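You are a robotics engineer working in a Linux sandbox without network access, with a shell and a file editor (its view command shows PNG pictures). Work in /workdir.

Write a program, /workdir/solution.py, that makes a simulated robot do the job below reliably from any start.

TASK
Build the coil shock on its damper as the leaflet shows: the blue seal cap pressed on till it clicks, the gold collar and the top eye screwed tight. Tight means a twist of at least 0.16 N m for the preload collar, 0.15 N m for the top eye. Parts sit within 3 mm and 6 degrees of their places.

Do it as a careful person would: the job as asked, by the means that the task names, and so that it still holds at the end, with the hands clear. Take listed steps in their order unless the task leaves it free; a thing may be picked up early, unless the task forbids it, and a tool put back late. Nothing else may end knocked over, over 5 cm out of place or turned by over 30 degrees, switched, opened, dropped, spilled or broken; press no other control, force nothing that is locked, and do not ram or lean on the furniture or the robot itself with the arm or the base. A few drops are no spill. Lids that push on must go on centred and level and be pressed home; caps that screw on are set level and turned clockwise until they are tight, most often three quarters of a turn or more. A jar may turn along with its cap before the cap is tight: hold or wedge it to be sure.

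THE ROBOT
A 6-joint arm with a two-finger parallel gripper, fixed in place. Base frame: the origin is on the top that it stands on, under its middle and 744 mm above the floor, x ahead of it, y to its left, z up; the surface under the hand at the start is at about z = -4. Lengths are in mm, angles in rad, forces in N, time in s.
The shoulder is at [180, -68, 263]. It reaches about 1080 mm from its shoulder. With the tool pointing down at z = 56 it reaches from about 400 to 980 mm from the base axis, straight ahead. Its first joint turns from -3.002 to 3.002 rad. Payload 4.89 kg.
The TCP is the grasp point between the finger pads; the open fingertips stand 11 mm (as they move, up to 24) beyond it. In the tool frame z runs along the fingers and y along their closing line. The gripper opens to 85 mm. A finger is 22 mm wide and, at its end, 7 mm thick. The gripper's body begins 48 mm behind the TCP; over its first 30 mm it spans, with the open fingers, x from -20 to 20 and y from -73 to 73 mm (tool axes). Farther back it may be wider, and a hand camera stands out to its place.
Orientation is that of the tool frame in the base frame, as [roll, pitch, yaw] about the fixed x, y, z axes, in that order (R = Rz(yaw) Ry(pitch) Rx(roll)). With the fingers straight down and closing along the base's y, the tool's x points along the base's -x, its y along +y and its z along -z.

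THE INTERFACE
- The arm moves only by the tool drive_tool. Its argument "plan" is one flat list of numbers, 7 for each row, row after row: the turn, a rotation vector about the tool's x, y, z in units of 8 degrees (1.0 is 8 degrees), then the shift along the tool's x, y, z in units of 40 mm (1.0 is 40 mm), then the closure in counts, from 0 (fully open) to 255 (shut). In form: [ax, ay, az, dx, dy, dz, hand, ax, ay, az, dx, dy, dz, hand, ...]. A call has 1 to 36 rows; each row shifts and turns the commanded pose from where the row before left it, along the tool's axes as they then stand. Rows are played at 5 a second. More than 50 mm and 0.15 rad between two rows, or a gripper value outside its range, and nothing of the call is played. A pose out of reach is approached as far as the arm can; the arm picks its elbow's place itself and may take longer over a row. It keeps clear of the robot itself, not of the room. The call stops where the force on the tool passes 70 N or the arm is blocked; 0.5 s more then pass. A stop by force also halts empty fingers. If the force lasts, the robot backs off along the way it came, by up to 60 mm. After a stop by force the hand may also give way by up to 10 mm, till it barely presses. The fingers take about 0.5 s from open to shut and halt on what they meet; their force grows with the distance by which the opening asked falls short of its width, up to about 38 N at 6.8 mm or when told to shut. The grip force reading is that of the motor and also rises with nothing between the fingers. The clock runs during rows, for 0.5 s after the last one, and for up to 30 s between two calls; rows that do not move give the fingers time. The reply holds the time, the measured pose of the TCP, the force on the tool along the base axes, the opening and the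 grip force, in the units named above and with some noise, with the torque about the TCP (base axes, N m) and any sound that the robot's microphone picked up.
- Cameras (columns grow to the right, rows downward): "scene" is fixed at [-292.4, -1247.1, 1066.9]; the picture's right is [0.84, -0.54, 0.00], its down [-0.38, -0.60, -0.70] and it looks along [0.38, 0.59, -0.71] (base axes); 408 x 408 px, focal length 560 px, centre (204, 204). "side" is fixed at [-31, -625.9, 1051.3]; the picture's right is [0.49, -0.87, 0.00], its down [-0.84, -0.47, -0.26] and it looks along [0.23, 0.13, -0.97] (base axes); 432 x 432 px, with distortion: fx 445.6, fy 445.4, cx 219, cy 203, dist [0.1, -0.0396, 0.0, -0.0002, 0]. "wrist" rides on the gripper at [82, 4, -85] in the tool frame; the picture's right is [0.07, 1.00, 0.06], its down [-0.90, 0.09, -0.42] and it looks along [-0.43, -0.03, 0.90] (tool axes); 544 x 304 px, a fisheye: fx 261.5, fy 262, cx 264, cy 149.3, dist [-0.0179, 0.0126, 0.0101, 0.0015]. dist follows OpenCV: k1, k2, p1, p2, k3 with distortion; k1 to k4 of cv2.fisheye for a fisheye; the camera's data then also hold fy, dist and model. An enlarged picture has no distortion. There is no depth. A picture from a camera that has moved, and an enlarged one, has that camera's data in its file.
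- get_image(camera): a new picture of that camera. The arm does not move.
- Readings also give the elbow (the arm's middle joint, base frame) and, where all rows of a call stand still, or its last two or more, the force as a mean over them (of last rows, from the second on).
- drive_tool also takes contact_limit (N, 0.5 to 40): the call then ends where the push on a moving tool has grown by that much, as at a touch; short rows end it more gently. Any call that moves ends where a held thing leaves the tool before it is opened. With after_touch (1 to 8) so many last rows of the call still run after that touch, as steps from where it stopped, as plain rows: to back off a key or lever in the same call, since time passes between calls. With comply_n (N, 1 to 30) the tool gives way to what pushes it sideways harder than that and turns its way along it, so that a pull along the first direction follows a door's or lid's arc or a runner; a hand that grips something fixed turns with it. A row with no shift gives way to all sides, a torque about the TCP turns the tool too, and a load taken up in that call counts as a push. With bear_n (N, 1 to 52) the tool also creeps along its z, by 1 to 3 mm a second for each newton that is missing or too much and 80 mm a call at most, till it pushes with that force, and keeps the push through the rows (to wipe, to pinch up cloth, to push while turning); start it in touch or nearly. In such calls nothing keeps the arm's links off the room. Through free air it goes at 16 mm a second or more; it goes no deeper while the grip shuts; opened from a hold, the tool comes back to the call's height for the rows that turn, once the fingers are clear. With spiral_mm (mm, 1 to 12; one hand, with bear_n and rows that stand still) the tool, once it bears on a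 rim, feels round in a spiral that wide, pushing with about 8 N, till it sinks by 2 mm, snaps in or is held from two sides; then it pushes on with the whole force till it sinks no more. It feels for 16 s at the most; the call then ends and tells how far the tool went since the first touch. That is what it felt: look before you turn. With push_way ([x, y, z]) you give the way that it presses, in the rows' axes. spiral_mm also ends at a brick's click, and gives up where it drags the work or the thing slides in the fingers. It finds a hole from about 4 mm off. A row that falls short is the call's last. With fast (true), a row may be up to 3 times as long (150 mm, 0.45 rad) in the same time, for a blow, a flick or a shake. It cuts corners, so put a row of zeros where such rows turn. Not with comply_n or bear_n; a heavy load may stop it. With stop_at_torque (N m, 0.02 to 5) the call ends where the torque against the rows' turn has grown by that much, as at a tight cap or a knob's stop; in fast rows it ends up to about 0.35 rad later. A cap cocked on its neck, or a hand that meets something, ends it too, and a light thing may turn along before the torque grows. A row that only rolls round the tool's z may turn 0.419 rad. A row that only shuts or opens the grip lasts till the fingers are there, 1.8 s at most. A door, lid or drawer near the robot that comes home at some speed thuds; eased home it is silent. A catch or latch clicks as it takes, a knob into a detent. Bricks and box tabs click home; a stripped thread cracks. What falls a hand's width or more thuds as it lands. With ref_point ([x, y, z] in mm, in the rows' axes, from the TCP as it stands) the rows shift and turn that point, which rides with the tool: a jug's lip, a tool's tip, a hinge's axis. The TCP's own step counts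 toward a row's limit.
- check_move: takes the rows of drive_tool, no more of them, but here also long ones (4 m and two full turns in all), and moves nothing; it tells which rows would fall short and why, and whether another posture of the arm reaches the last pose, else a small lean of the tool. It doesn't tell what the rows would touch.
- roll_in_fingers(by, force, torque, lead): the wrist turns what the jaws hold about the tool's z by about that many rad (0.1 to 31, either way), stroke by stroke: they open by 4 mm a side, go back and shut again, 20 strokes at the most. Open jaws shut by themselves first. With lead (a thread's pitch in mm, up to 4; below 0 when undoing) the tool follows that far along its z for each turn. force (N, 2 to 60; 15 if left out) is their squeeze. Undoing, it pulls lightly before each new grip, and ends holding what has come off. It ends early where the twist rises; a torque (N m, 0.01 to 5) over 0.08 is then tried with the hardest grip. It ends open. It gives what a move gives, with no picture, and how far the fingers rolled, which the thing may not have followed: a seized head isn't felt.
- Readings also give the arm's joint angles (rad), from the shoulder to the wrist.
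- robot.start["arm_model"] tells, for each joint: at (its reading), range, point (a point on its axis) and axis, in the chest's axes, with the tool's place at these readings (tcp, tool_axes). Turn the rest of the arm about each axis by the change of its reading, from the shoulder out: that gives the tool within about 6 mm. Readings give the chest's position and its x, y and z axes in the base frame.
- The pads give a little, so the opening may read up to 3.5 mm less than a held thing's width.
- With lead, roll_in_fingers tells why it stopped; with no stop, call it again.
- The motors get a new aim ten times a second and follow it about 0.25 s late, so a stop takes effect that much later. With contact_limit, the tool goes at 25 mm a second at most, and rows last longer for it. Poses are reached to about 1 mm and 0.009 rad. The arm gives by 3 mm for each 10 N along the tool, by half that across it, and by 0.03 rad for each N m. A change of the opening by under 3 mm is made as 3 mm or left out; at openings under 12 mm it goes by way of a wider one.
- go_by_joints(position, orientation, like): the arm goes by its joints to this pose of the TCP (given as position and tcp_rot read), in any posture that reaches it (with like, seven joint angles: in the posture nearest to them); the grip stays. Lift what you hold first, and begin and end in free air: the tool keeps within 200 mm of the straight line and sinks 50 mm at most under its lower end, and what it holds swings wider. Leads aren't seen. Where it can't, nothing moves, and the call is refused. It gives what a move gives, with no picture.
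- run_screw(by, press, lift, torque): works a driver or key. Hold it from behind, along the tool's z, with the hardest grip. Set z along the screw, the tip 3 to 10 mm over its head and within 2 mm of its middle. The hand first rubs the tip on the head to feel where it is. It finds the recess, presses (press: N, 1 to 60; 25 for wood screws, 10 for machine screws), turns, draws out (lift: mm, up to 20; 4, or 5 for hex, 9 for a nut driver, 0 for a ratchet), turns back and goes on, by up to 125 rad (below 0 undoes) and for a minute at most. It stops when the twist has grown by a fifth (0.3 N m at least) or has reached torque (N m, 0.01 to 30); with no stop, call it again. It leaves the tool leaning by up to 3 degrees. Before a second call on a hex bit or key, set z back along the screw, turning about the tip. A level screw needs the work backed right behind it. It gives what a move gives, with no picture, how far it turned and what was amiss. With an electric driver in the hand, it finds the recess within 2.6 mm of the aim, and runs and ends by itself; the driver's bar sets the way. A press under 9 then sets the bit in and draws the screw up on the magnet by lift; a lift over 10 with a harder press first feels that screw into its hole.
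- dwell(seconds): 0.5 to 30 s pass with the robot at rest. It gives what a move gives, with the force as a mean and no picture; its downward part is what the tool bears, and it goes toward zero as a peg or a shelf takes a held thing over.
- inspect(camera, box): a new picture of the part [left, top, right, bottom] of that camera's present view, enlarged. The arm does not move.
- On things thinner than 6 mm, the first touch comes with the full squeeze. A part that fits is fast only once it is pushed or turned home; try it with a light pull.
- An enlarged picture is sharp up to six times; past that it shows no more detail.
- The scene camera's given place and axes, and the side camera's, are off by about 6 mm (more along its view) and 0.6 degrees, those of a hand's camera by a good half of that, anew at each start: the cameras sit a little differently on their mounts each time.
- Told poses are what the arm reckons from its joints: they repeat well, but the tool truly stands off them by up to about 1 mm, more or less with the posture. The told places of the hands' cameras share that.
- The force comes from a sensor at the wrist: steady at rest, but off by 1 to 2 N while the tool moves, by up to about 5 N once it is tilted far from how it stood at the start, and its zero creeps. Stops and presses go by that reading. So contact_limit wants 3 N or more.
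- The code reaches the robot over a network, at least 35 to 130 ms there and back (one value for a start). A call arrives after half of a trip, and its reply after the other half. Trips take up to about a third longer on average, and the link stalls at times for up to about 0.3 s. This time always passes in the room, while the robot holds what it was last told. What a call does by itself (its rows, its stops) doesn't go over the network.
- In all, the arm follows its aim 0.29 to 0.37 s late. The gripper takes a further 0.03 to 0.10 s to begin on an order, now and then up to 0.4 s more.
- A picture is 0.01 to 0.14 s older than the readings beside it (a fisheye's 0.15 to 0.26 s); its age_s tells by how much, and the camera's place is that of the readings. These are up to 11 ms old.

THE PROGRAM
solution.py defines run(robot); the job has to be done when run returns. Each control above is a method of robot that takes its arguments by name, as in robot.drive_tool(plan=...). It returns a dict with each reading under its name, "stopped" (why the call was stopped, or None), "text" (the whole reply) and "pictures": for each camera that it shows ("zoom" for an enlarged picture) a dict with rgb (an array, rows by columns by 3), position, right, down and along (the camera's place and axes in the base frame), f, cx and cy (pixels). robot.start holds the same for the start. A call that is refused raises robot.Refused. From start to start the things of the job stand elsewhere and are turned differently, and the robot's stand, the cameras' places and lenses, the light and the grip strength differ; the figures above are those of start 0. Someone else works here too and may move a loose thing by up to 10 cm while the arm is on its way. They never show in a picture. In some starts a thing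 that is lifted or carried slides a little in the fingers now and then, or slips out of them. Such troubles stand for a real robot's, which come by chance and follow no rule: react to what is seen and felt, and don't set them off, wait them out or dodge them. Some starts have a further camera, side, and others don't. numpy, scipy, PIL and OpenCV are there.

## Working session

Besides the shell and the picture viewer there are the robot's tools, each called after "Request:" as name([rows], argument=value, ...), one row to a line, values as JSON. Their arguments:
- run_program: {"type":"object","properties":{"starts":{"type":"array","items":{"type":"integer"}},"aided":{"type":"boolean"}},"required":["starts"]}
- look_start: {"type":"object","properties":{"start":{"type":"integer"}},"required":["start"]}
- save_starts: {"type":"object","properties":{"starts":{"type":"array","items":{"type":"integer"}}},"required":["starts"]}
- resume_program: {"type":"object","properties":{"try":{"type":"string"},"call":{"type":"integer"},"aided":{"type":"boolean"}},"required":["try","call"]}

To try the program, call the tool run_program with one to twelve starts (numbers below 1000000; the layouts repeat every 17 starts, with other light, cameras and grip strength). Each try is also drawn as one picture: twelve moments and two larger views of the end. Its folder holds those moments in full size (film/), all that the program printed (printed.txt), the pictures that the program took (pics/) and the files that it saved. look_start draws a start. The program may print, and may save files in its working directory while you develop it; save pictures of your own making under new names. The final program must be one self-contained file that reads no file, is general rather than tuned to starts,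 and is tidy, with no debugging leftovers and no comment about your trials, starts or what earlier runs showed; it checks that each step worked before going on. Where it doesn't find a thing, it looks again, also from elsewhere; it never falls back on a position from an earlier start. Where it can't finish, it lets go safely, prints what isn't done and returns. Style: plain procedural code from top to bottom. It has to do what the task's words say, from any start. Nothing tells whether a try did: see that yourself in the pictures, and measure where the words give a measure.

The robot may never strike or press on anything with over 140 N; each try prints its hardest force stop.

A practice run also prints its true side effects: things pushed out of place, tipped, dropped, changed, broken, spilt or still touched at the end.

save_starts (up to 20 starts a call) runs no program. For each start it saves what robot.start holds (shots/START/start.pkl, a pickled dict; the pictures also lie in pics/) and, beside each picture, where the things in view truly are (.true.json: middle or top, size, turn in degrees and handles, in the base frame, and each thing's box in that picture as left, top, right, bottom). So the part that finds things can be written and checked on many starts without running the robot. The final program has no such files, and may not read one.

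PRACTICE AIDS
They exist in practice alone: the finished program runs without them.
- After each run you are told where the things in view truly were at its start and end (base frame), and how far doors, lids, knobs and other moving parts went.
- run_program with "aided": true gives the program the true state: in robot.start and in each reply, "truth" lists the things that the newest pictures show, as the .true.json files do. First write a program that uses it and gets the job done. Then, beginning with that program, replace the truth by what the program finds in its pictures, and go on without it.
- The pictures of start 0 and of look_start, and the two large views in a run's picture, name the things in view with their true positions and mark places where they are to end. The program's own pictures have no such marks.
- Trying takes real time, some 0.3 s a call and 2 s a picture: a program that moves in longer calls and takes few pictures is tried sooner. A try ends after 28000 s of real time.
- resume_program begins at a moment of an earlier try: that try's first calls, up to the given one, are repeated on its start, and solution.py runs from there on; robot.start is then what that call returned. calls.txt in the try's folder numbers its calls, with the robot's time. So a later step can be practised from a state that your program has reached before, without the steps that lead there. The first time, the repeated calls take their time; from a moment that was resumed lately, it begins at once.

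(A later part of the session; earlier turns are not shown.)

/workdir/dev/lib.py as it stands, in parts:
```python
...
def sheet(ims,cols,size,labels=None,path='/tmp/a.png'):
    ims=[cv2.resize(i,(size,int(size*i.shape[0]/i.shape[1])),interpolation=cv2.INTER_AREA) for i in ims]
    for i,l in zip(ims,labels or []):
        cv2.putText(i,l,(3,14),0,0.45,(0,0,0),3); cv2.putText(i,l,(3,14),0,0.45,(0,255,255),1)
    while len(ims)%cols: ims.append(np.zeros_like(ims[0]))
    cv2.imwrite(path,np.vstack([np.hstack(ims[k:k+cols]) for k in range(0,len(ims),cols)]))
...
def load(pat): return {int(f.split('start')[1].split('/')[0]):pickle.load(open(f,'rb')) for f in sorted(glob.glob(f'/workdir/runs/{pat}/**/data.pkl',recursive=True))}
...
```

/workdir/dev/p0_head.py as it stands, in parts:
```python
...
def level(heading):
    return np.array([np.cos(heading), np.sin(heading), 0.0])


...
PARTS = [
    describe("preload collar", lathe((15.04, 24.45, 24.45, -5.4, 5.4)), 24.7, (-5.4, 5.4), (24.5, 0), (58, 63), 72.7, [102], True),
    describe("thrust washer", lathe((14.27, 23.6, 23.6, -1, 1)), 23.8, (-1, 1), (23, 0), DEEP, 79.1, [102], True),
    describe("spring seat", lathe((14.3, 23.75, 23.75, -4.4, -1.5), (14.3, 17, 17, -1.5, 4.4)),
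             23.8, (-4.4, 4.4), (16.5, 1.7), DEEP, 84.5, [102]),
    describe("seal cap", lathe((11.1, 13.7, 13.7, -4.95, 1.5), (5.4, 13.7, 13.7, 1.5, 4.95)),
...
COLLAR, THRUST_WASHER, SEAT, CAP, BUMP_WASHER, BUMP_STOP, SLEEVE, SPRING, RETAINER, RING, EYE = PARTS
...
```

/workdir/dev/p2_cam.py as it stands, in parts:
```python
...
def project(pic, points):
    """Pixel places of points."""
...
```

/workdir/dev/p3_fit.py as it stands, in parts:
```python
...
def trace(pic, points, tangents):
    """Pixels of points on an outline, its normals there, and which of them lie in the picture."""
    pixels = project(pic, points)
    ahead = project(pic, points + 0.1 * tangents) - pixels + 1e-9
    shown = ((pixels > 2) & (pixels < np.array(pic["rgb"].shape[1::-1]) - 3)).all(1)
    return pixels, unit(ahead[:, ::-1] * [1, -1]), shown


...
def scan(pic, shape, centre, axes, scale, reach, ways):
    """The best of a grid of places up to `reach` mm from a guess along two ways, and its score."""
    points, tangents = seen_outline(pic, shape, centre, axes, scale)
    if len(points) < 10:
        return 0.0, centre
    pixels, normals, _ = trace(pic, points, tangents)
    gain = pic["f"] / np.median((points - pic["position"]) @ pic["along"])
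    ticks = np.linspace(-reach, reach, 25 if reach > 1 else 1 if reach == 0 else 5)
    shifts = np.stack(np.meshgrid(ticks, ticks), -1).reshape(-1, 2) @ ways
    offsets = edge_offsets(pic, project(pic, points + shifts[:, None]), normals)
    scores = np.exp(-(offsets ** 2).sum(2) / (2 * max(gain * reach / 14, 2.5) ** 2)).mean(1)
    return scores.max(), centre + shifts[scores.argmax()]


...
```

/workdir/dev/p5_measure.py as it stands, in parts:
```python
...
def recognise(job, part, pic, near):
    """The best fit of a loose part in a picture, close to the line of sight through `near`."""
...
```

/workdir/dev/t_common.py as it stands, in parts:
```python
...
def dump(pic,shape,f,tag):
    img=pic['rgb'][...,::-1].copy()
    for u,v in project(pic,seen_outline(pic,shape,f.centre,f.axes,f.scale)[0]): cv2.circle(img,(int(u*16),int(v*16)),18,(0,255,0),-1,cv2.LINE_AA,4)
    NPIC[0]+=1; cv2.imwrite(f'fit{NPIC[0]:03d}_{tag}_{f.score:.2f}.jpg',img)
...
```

View /tmp/a.png

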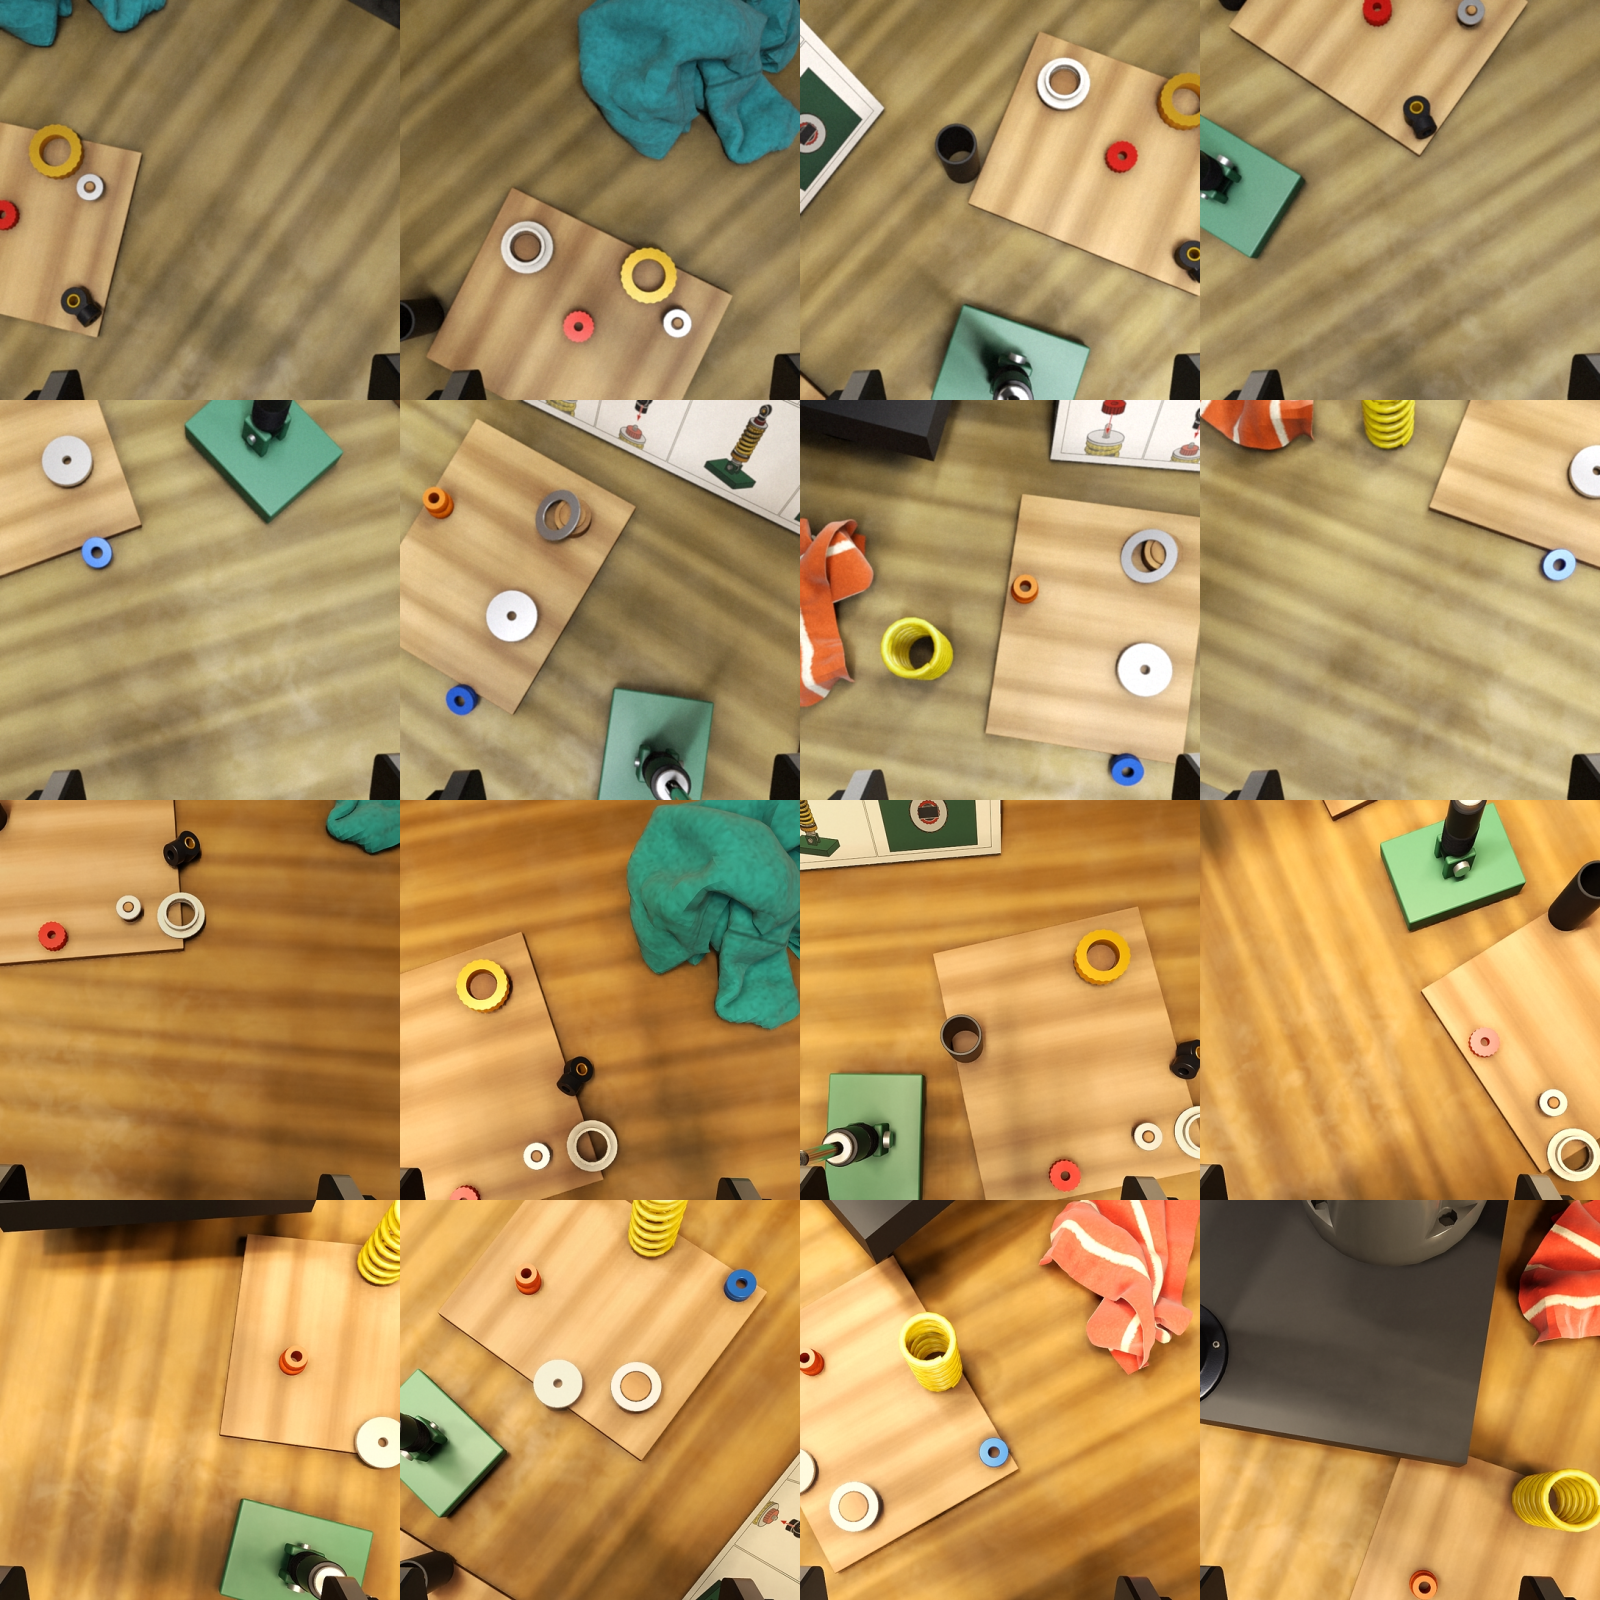

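```bash
cd /workdir; cat > dev/v2.py <<'E'
exec(open('/workdir/dev/lib.py').read())
D=load('025_*')
def ring_pts(part,c,s):
    if part is SPRING: r0,r1=19.5,22; z=37
    elif part is EYE: r0,r1=8,11; z=7
    else: t=part.shape.pieces[0][0][-1]; r0,r1=t[0]+0.8,t[2]-0.8; z=t[4]
    a=np.linspace(0,6.28,30)
    return np.array([[c+s*np.array([r*np.cos(x),r*np.sin(x),z]) for x in a] for r in np.linspace(r0,r1,3)])
W={}
for s,d in D.items():
    job=SimpleNamespace(**d['job'])
    allp=np.vstack([p['rgb'].reshape(-1,3) for p in d['over']]).astype(float)
    m=allp.min(1); top=allp[(m>np.percentile(m,95))&(m<=np.percentile(m,99))]
    W[s]=np.median(top,0)
    print(s,'white',W[s],[np.median(p['rgb'].reshape(-1,3)[p['rgb'].reshape(-1,3).min(1)>np.percentile(p['rgb'].min(2),97)],0) for p in d['over']],'wood',np.median(allp,0))
ims=[];lab=[]
for part in PARTS:
    print(part.name)
    for s,d in D.items():
        if part.name not in d['truth']: continue
        job=SimpleNamespace(**d['job']); c=np.array(d['truth'][part.name]['centre']); out=[]
        crops=[]
        for cc,p in d['tiles']:
            u=project(p,c)
            if (u>25).all() and (u<520).all():
                crops.append(cv2.getRectSubPix(p['rgb'][...,::-1].copy(),(100,100),tuple(map(float,u))))
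        crops=(crops+[np.zeros((100,100,3),np.uint8)]*2)[:2]
        ims+=[np.uint8(np.clip(c*(W[s].mean()/W[s])[::-1],0,255)) for c in crops]
sheet(ims,16,100)
E
python3 dev/v2.py
```

```text
19 white [212. 199. 169.] [array([214., 202., 172.]), array([217., 204., 175.]), array([210., 198., 160.])] wood [151. 112.  50.]
21 white [230. 208. 213.] [array([221., 189., 178.]), array([233., 210., 216.]), array([241., 218., 226.])] wood [160. 130. 102.]
22 white [243. 240. 236.] [array([246., 231., 226.]), array([246., 246., 248.]), array([235., 219., 212.])] wood [185. 141. 106.]
25 white [231. 195. 194.] [array([241., 205., 205.]), array([236., 200., 200.]), array([204., 176., 166.])] wood [147. 105.  81.]
27 white [247. 236. 214.] [array([247., 239., 217.]), array([247., 238., 217.]), array([228., 211., 188.])] wood [165. 125.  99.]
30 white [229. 208. 201.] [array([219., 200., 194.]), array([251., 231., 225.]), array([204., 184., 175.])] wood [140.  91.  76.]
31 white [242. 211. 192.] [array([251., 220., 200.]), array([248., 220., 201.]), array([203., 191., 160.])] wood [183. 128.  71.]
32 white [206. 191. 192.] [array([206., 193., 194.]), array([217., 203., 204.]), array([216., 201., 200.])] wood [116.  92.  80.]
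preload collar
thrust washer
spring seat
seal cap
bump washer
bump stop
dust sleeve
coil spring
spring retainer
rebound ring
top eye
```

View /tmp/a.png

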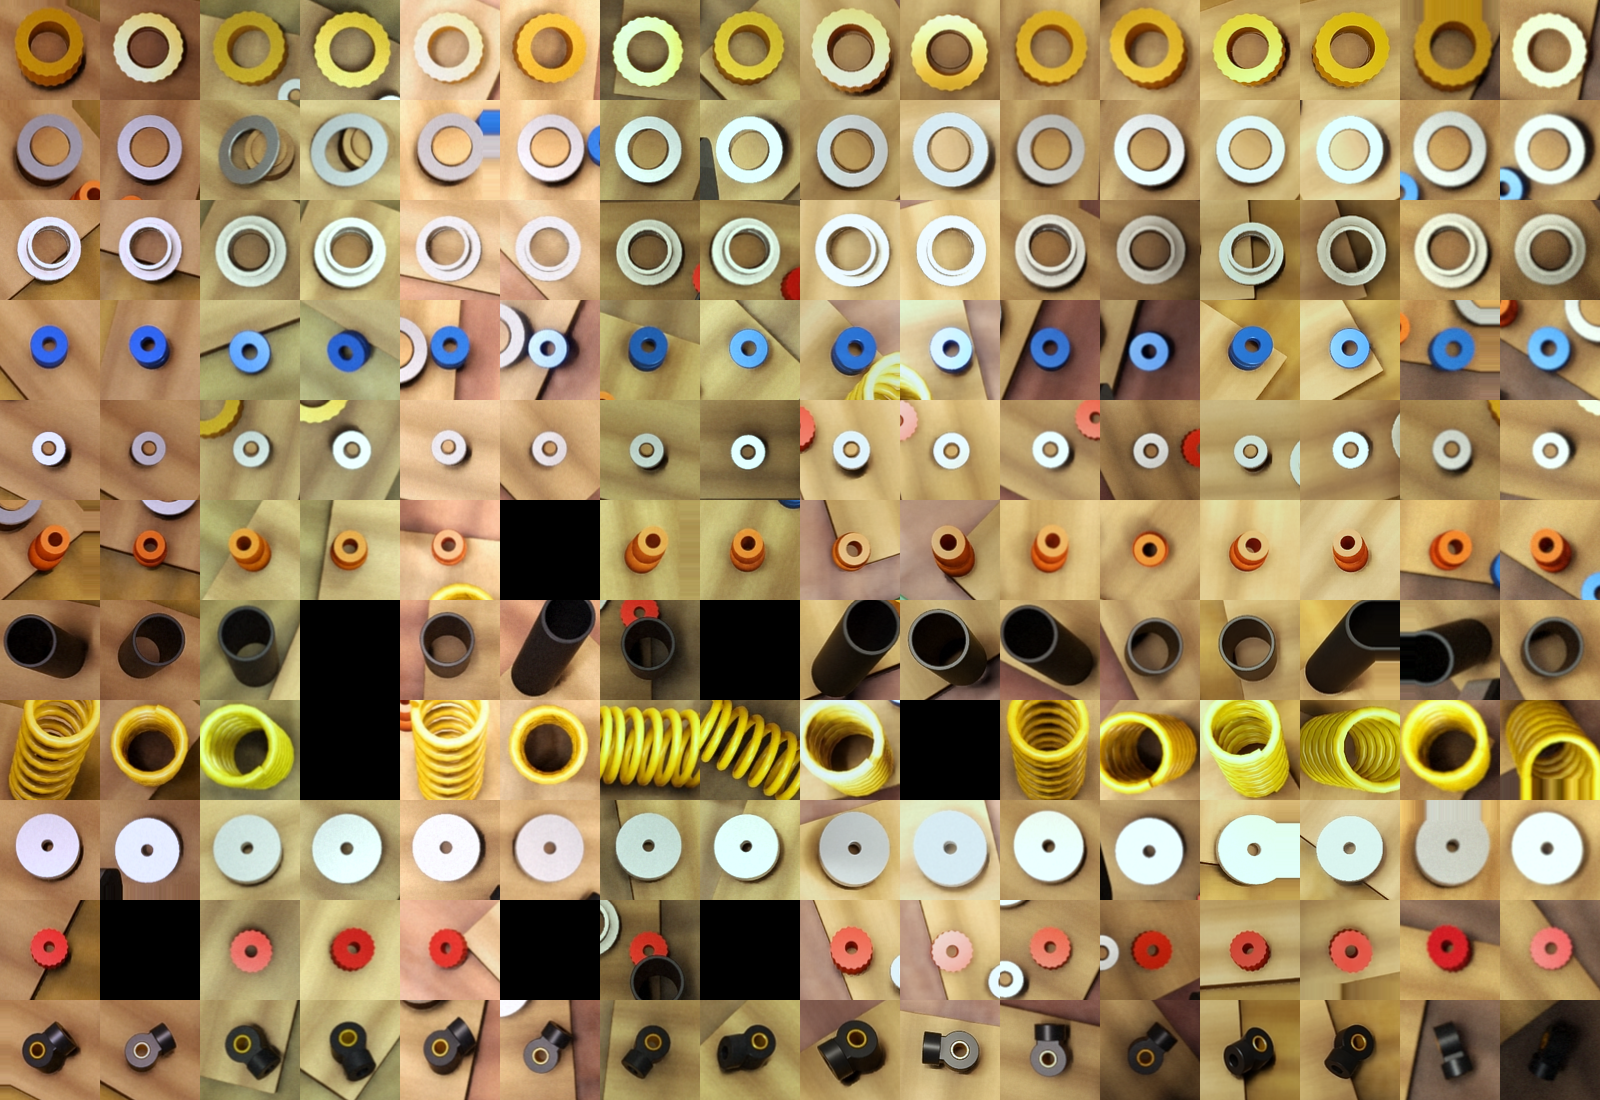

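```bash
cd /workdir; cat > dev/v3.py <<'E'
exec(open('/workdir/dev/lib.py').read())
import sys,time
D=load('025_*')
BLACK,STEEL,RED,ORANGE,YELLOW,GREEN,BLUE=range(7)
def hues(rgb):
    hue,sat,val=cv2.split(cv2.cvtColor(np.float32(rgb)/255,cv2.COLOR_RGB2HSV))
    kind=np.array([RED,ORANGE,YELLOW,GREEN,BLUE,RED])[np.digitize(hue,[10,33,80,195,290])]
    return np.where(val<0.22,BLACK,np.where(sat<0.27,np.where(val<0.36,BLACK,STEEL),kind))
def oddness(rgb,r):
    L=np.log(cv2.GaussianBlur(np.float32(rgb),None,0.8)+12)
    F=np.dstack([L[...,0]-L[...,1],L[...,2]-L[...,1],0.35*L[...,1]])
    P=np.pad(F,((r,r),(r,r),(0,0)),mode='reflect'); h,w=F.shape[:2]
    ds=[]
    for a in np.arange(16)*np.pi/8:
        u,v=np.round(r+r*level(a)[:2]).astype(int)
        ds.append(np.linalg.norm(F-P[v:v+h,u:u+w],axis=2))
    return np.sort(ds,0)[2]
pal=np.array([(60,60,60),(255,255,255),(0,0,255),(0,128,255),(0,255,255),(0,255,0),(255,80,0)],np.uint8)
ims=[]
for s in map(int,sys.argv[1:]):
    for c,p in D[s]['tiles']:
        o=oddness(p['rgb'],int(55*p['f']/np.linalg.norm(c-p['position'])))
        ims.append(np.uint8(pal[hues(p['rgb'])]*np.clip((o-0.1)/0.15,0,1)[...,None]))
sheet(ims,8,240)
E
python3 dev/v3.py 19 21 22 25 27 30 31 32
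```

```text
(no output)
```

View /tmp/a.png

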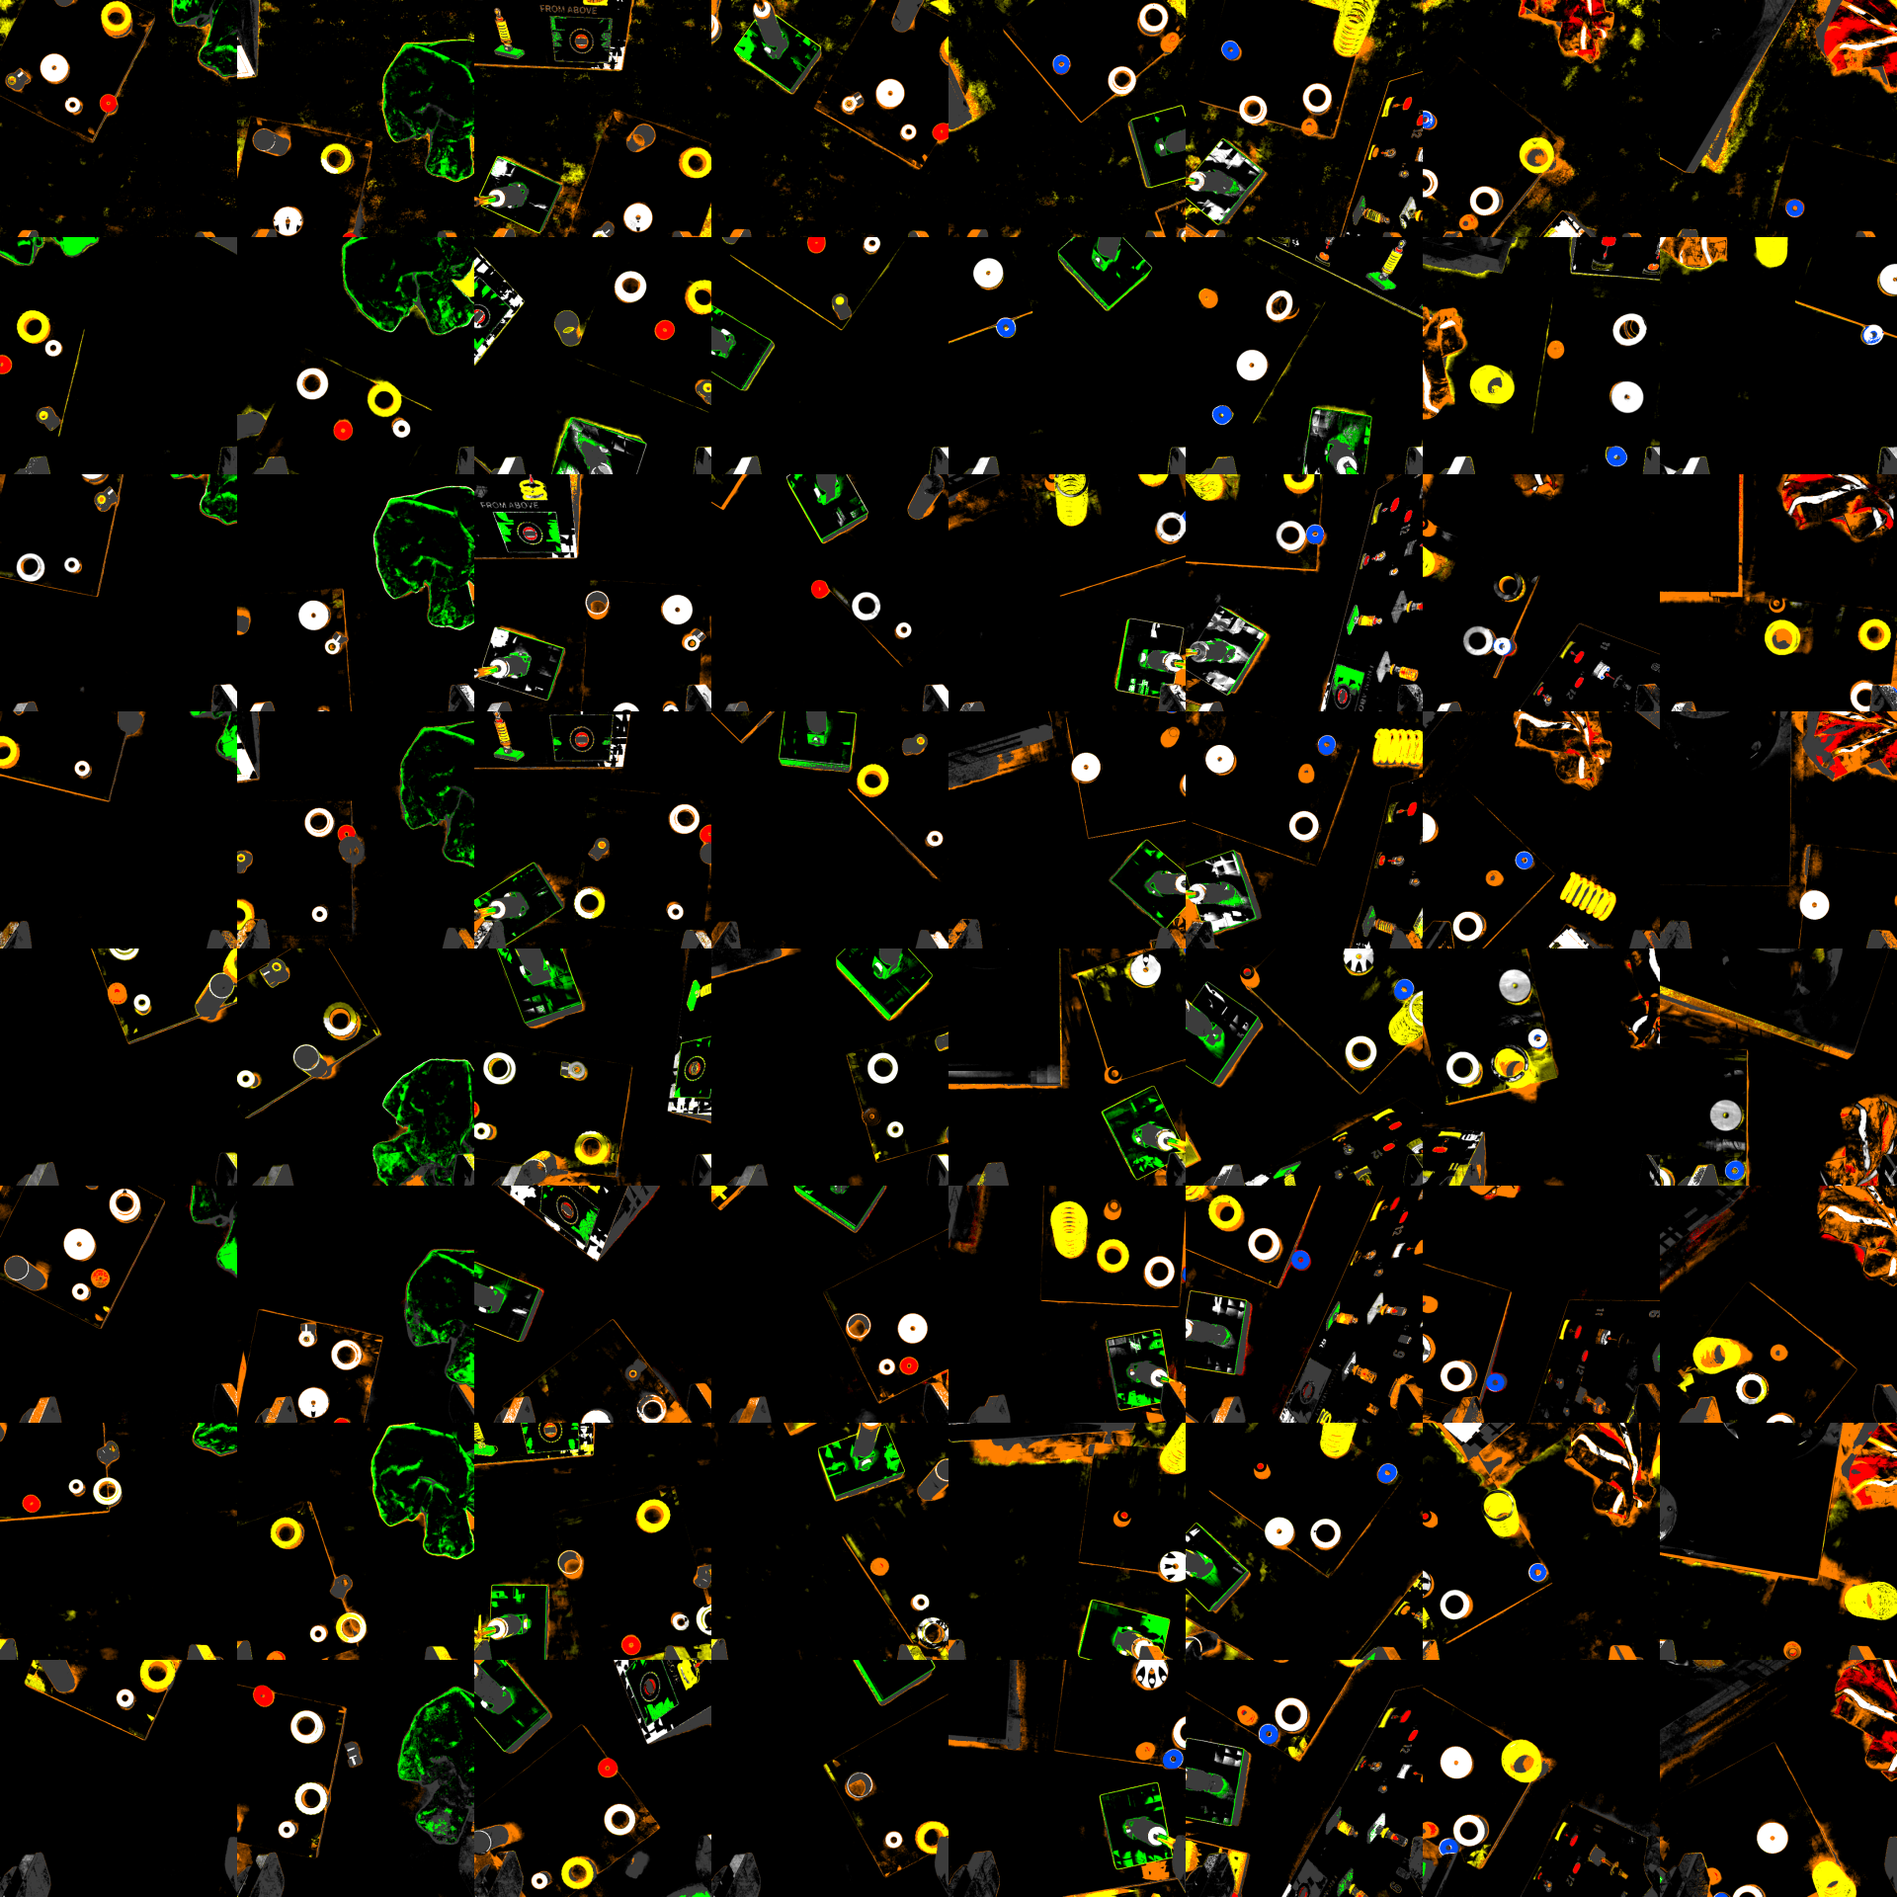

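```bash
cd /workdir; cat > dev/v4.py <<'E'
exec(open('/workdir/dev/lib.py').read())
import sys,time
D=load('025_*'); mode=sys.argv[1]
for s in map(int,sys.argv[2:]):
    d=D[s]; job=SimpleNamespace(**d['job']); print(s,mode,' '*8+' '.join(p.name.split()[-1][:4].rjust(4) for p in PARTS)); tt=np.zeros(11)
    for part in PARTS:
        c=np.array(d['truth'][part.name]['centre'])
        pic=min((p for _,p in d['tiles']),key=lambda p:np.abs(project(p,c)-[272,250]).max()) if mode=='tile' else d['close'][part.name]
        row=[]
        for i,q in enumerate(PARTS):
            t=time.time(); f=recognise(job,q,pic,c+[3,-3,0]); tt[i]+=time.time()-t; row.append(f.score)
            if q is part: e=f.centre-c; tilt=np.degrees(np.arccos(f.axes[2,2]-1e-9))
        print(part.name.ljust(15),' '.join((f'[{int(x*100):2d}]' if q is part else f' {int(x*100):2d} ') for x,q in zip(row,PARTS)),e,round(tilt),d['truth'][part.name]['tilt'])
    print('time',tt/11,flush=True)
E
(python3 dev/v4.py tile 21 27 > /tmp/o1.txt &) ; python3 dev/v4.py close 21 27 > /tmp/o2.txt; sleep 5; cat /tmp/o1.txt /tmp/o2.txt
```

```text
21 tile         coll wash seat  cap wash stop slee spri reta ring  eye
preload collar  [95]  95   72   56   61   58   60   52   50   54   51  [0.71 1.18 1.49] 7 0
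thrust washer    77  [92]  85   67   59   65   43   45   72   60   64  [-0.19 -1.61 -2.34] 23 24
spring seat      90   91  [84]  70   60   65   69   64   67   58   56  [ 1.3   0.87 -1.68] 27 0
seal cap         53   45   48  [95]  84   75   41   11   35   88   65  [ 0.25 -1.   -3.06] 21 20
bump washer      42   48   42   83  [95]  86   47   23   40   82   73  [ -3.92   1.4  -11.59] 13 0
bump stop        45   90   76   76   90  [84]  55   16   66   80   68  [ 1.75 -0.42  7.59] 0 0
dust sleeve      64   52   43   46   76   46  [92]  30   58   43   47  [ 0.52  0.84 -0.37] 0 0
coil spring      65   69   68   66   63   56   61  [66]  65   56   53  [ 0.15 -0.67 -1.33] 0 0
spring retainer  51   54   54   31   52   37   55   48  [94]  54   40  [ 0.57 -4.19 -7.6 ] 12 0
rebound ring     55   46   56   82   65   70   38   10   33  [92]  53  [ 0.72  2.5  -3.57] 0 0
top eye          68   69   40   59   74   72   61   23   47   66  [78] [-6.03  2.15 -4.18] 97 98
time [0.55 0.5  0.89 0.55 0.27 0.58 0.36 2.18 0.68 0.27 3.32]
27 tile         coll wash seat  cap wash stop slee spri reta ring  eye
preload collar  [88]  90   68   56   51   59   47   48   60   49   49  [  2.67   4.38 -11.06] 23 0
thrust washer    91  [92]  71   64   47   62   68   51   65   58   52  [ 1.34  1.32 -0.53] 0 0
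spring seat      86   88  [84]  58   59   57   59   59   66   55   57  [ 1.83 -0.7  -8.06] 27 0
seal cap         52   78   64  [95]  87   77   55   25   56   81   67  [-3.24  0.51 -7.14] 17 0
bump washer      34   38   32   78  [95]  83   52   20   34   78   72  [  3.46   3.61 -10.43] 7 0
bump stop        53   78   48   78   88  [85]  46   25   45   76   67  [ 0.08 -1.75  6.27] 0 0
dust sleeve      49   48   44   47   76   42  [88]  31   60   57   54  [ 0.27 -1.    0.38] 0 0
coil spring      60   67   57   52   57   56   55  [69]  61   62   56  [-0.56 -1.34 -7.58] 0 0
spring retainer  51   53   54   27   45   35   53   49  [94]  48   47  [ 1.23 -1.69 -5.77] 10 0
rebound ring     62   80   61   89   72   70   70   26   57  [95]  72  [ 2.11 -1.91 -5.72] 9 0
top eye          44   49   45   87   84   80   48   31   46   89  [85] [6.71 0.57 0.2 ] 98 98
time [0.56 0.49 0.83 0.49 0.27 0.57 0.35 2.17 0.67 0.27 3.21]
21 close         coll wash seat  cap wash stop slee spri reta ring  eye
preload collar  [81]  57   64   38   37   46   27   13   45   43   30  [0.74 0.77 0.79] 0 0
thrust washer    69  [76]  78   44   41   44   25   15   54   45   42  [ 0.57 -1.06 -1.5 ] 24 24
spring seat      64   78  [88]  44   48   49   38   17   67   50   43  [ 0.61 -0.28 -0.73] 0 0
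seal cap         38   50   42  [86]  53   61   20    8   35   61   34  [0.75 0.31 0.12] 21 20
bump washer      27   39   18   64  [82]  48   24    8   37   59   55  [ 1.43  0.46 -0.31] 0 0
bump stop        22   32   24   52   56  [83]  14    8   31   47   47  [-0.6  -0.02 -0.51] 0 0
dust sleeve      36   30   28   43   48   33  [89]  12   33   30   37  [0.47 0.53 0.16] 0 0
coil spring      62   61   57   56   49   53   55  [82]  57   59   66  [-0.15 -0.85 -2.68] 0 0
spring retainer  43   45   47   22   50   20   47   12  [85]  43   24  [-0.13 -0.97 -0.94] 0 0
rebound ring     22   23   24   42   31   34   11    4   27  [65]  32  [0.18 0.56 2.82] 0 0
top eye          23   35   27   50   63   40   52    9   26   52  [86] [-4.41  1.25 -0.74] 98 98
time [0.71 0.64 1.06 0.79 0.38 0.86 0.42 2.42 0.87 0.37 4.48]
27 close         coll wash seat  cap wash stop slee spri reta ring  eye
preload collar  [79]  54   62   42   42   46   27   19   35   43   41  [-0.2  -1.9   1.77] 0 0
thrust washer    74  [80]  69   50   48   47   30   16   55   52   37  [ 0.47  0.34 -0.84] 0 0
spring seat      62   75  [87]  50   36   46   45   14   65   47   30  [ 0.42 -0.81  0.35] 0 0
seal cap         33   38   35  [87]  66   78   20    8   27   68   40  [-0.47  0.14 -0.48] 0 0
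bump washer      26   33   28   59  [81]  50   24    8   33   56   57  [-0.12 -0.11 -0.28] 0 0
bump stop        22   44   34   50   60  [79]  17   10   29   40   45  [0.7  0.99 1.98] 0 0
dust sleeve      33   64   35   62   79   41  [89]  18   28   65   42  [-0.11 -1.15  0.69] 0 0
coil spring      59   57   60   56   53   48   52  [82]  55   54   53  [-0.32 -0.99 -0.  ] 0 0
spring retainer  46   46   50   31   47   35   47   15  [84]  46   27  [-0.37  0.13 -0.35] 0 0
rebound ring     37   32   32   40   42   35   37    8   27  [72]  33  [-0.15 -1.65  2.23] 0 0
top eye          35   36   36   60   76   71   24    9   37   54  [78] [ 6.85 -1.01 -0.29] 97 98
time [0.68 0.62 1.01 0.74 0.31 0.81 0.4  2.32 0.75 0.33 4.3 ]
```

```bash
cd /workdir; python3 - <<'E'
import re
s=open('dev/p3_fit.py').read()
s=s.replace("""        return 0.0, centre
    pixels, normals, _ = trace(pic, points, tangents)
""","""        return 0.0, centre
    points, tangents = (v[::len(v) // 90 + 1] for v in (points, tangents))
    normals = trace(pic, points, tangents)[1]
""")
open('dev/p3_fit.py','w').write(s)
E
cat > dev/v5.py <<'E'
exec(open('/workdir/dev/lib.py').read())
import sys,time
D=load('025_*'); out={}
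for s in map(int,sys.argv[1:]):
    d=D[s]; job=SimpleNamespace(**d['job'])
    for part in PARTS:
        c=np.array(d['truth'][part.name]['centre']); pic=d['close'][part.name]
        for i,q in enumerate(PARTS):
            out[s,part.name,q.name]=recognise(job,q,pic,c+[3,-3,0])
        del pic['edges']
pickle.dump(out,open(f'/tmp/conf{sys.argv[1]}.pkl','wb'))
E
export OMP_NUM_THREADS=1; time (python3 dev/v5.py 19 21 22 25 & python3 dev/v5.py 27 30 31 32; wait)
```

```text
real	4m23.857s
user	8m36.168s
sys	0m0.853s
```

```bash
cd /workdir; cat > dev/v6.py <<'E'
exec(open('/workdir/dev/lib.py').read())
D=load('025_*'); C={**pickle.load(open('/tmp/conf19.pkl','rb')),**pickle.load(open('/tmp/conf27.pkl','rb'))}
ims=[];lab=[]
for s,d in D.items():
    for part in PARTS:
        f=C[s,part.name,part.name]; pic=d['close'][part.name]
        ims.append(pic['rgb'][...,::-1].copy()); lab.append(f'{s} {f.score:.2f} {np.degrees(np.arccos(f.axes[2,2]-1e-9)):.0f}/{d["truth"][part.name]["tilt"]}')
sheet(ims,11,180,lab)
E
python3 dev/v6.py
```

```text
(no output)
```

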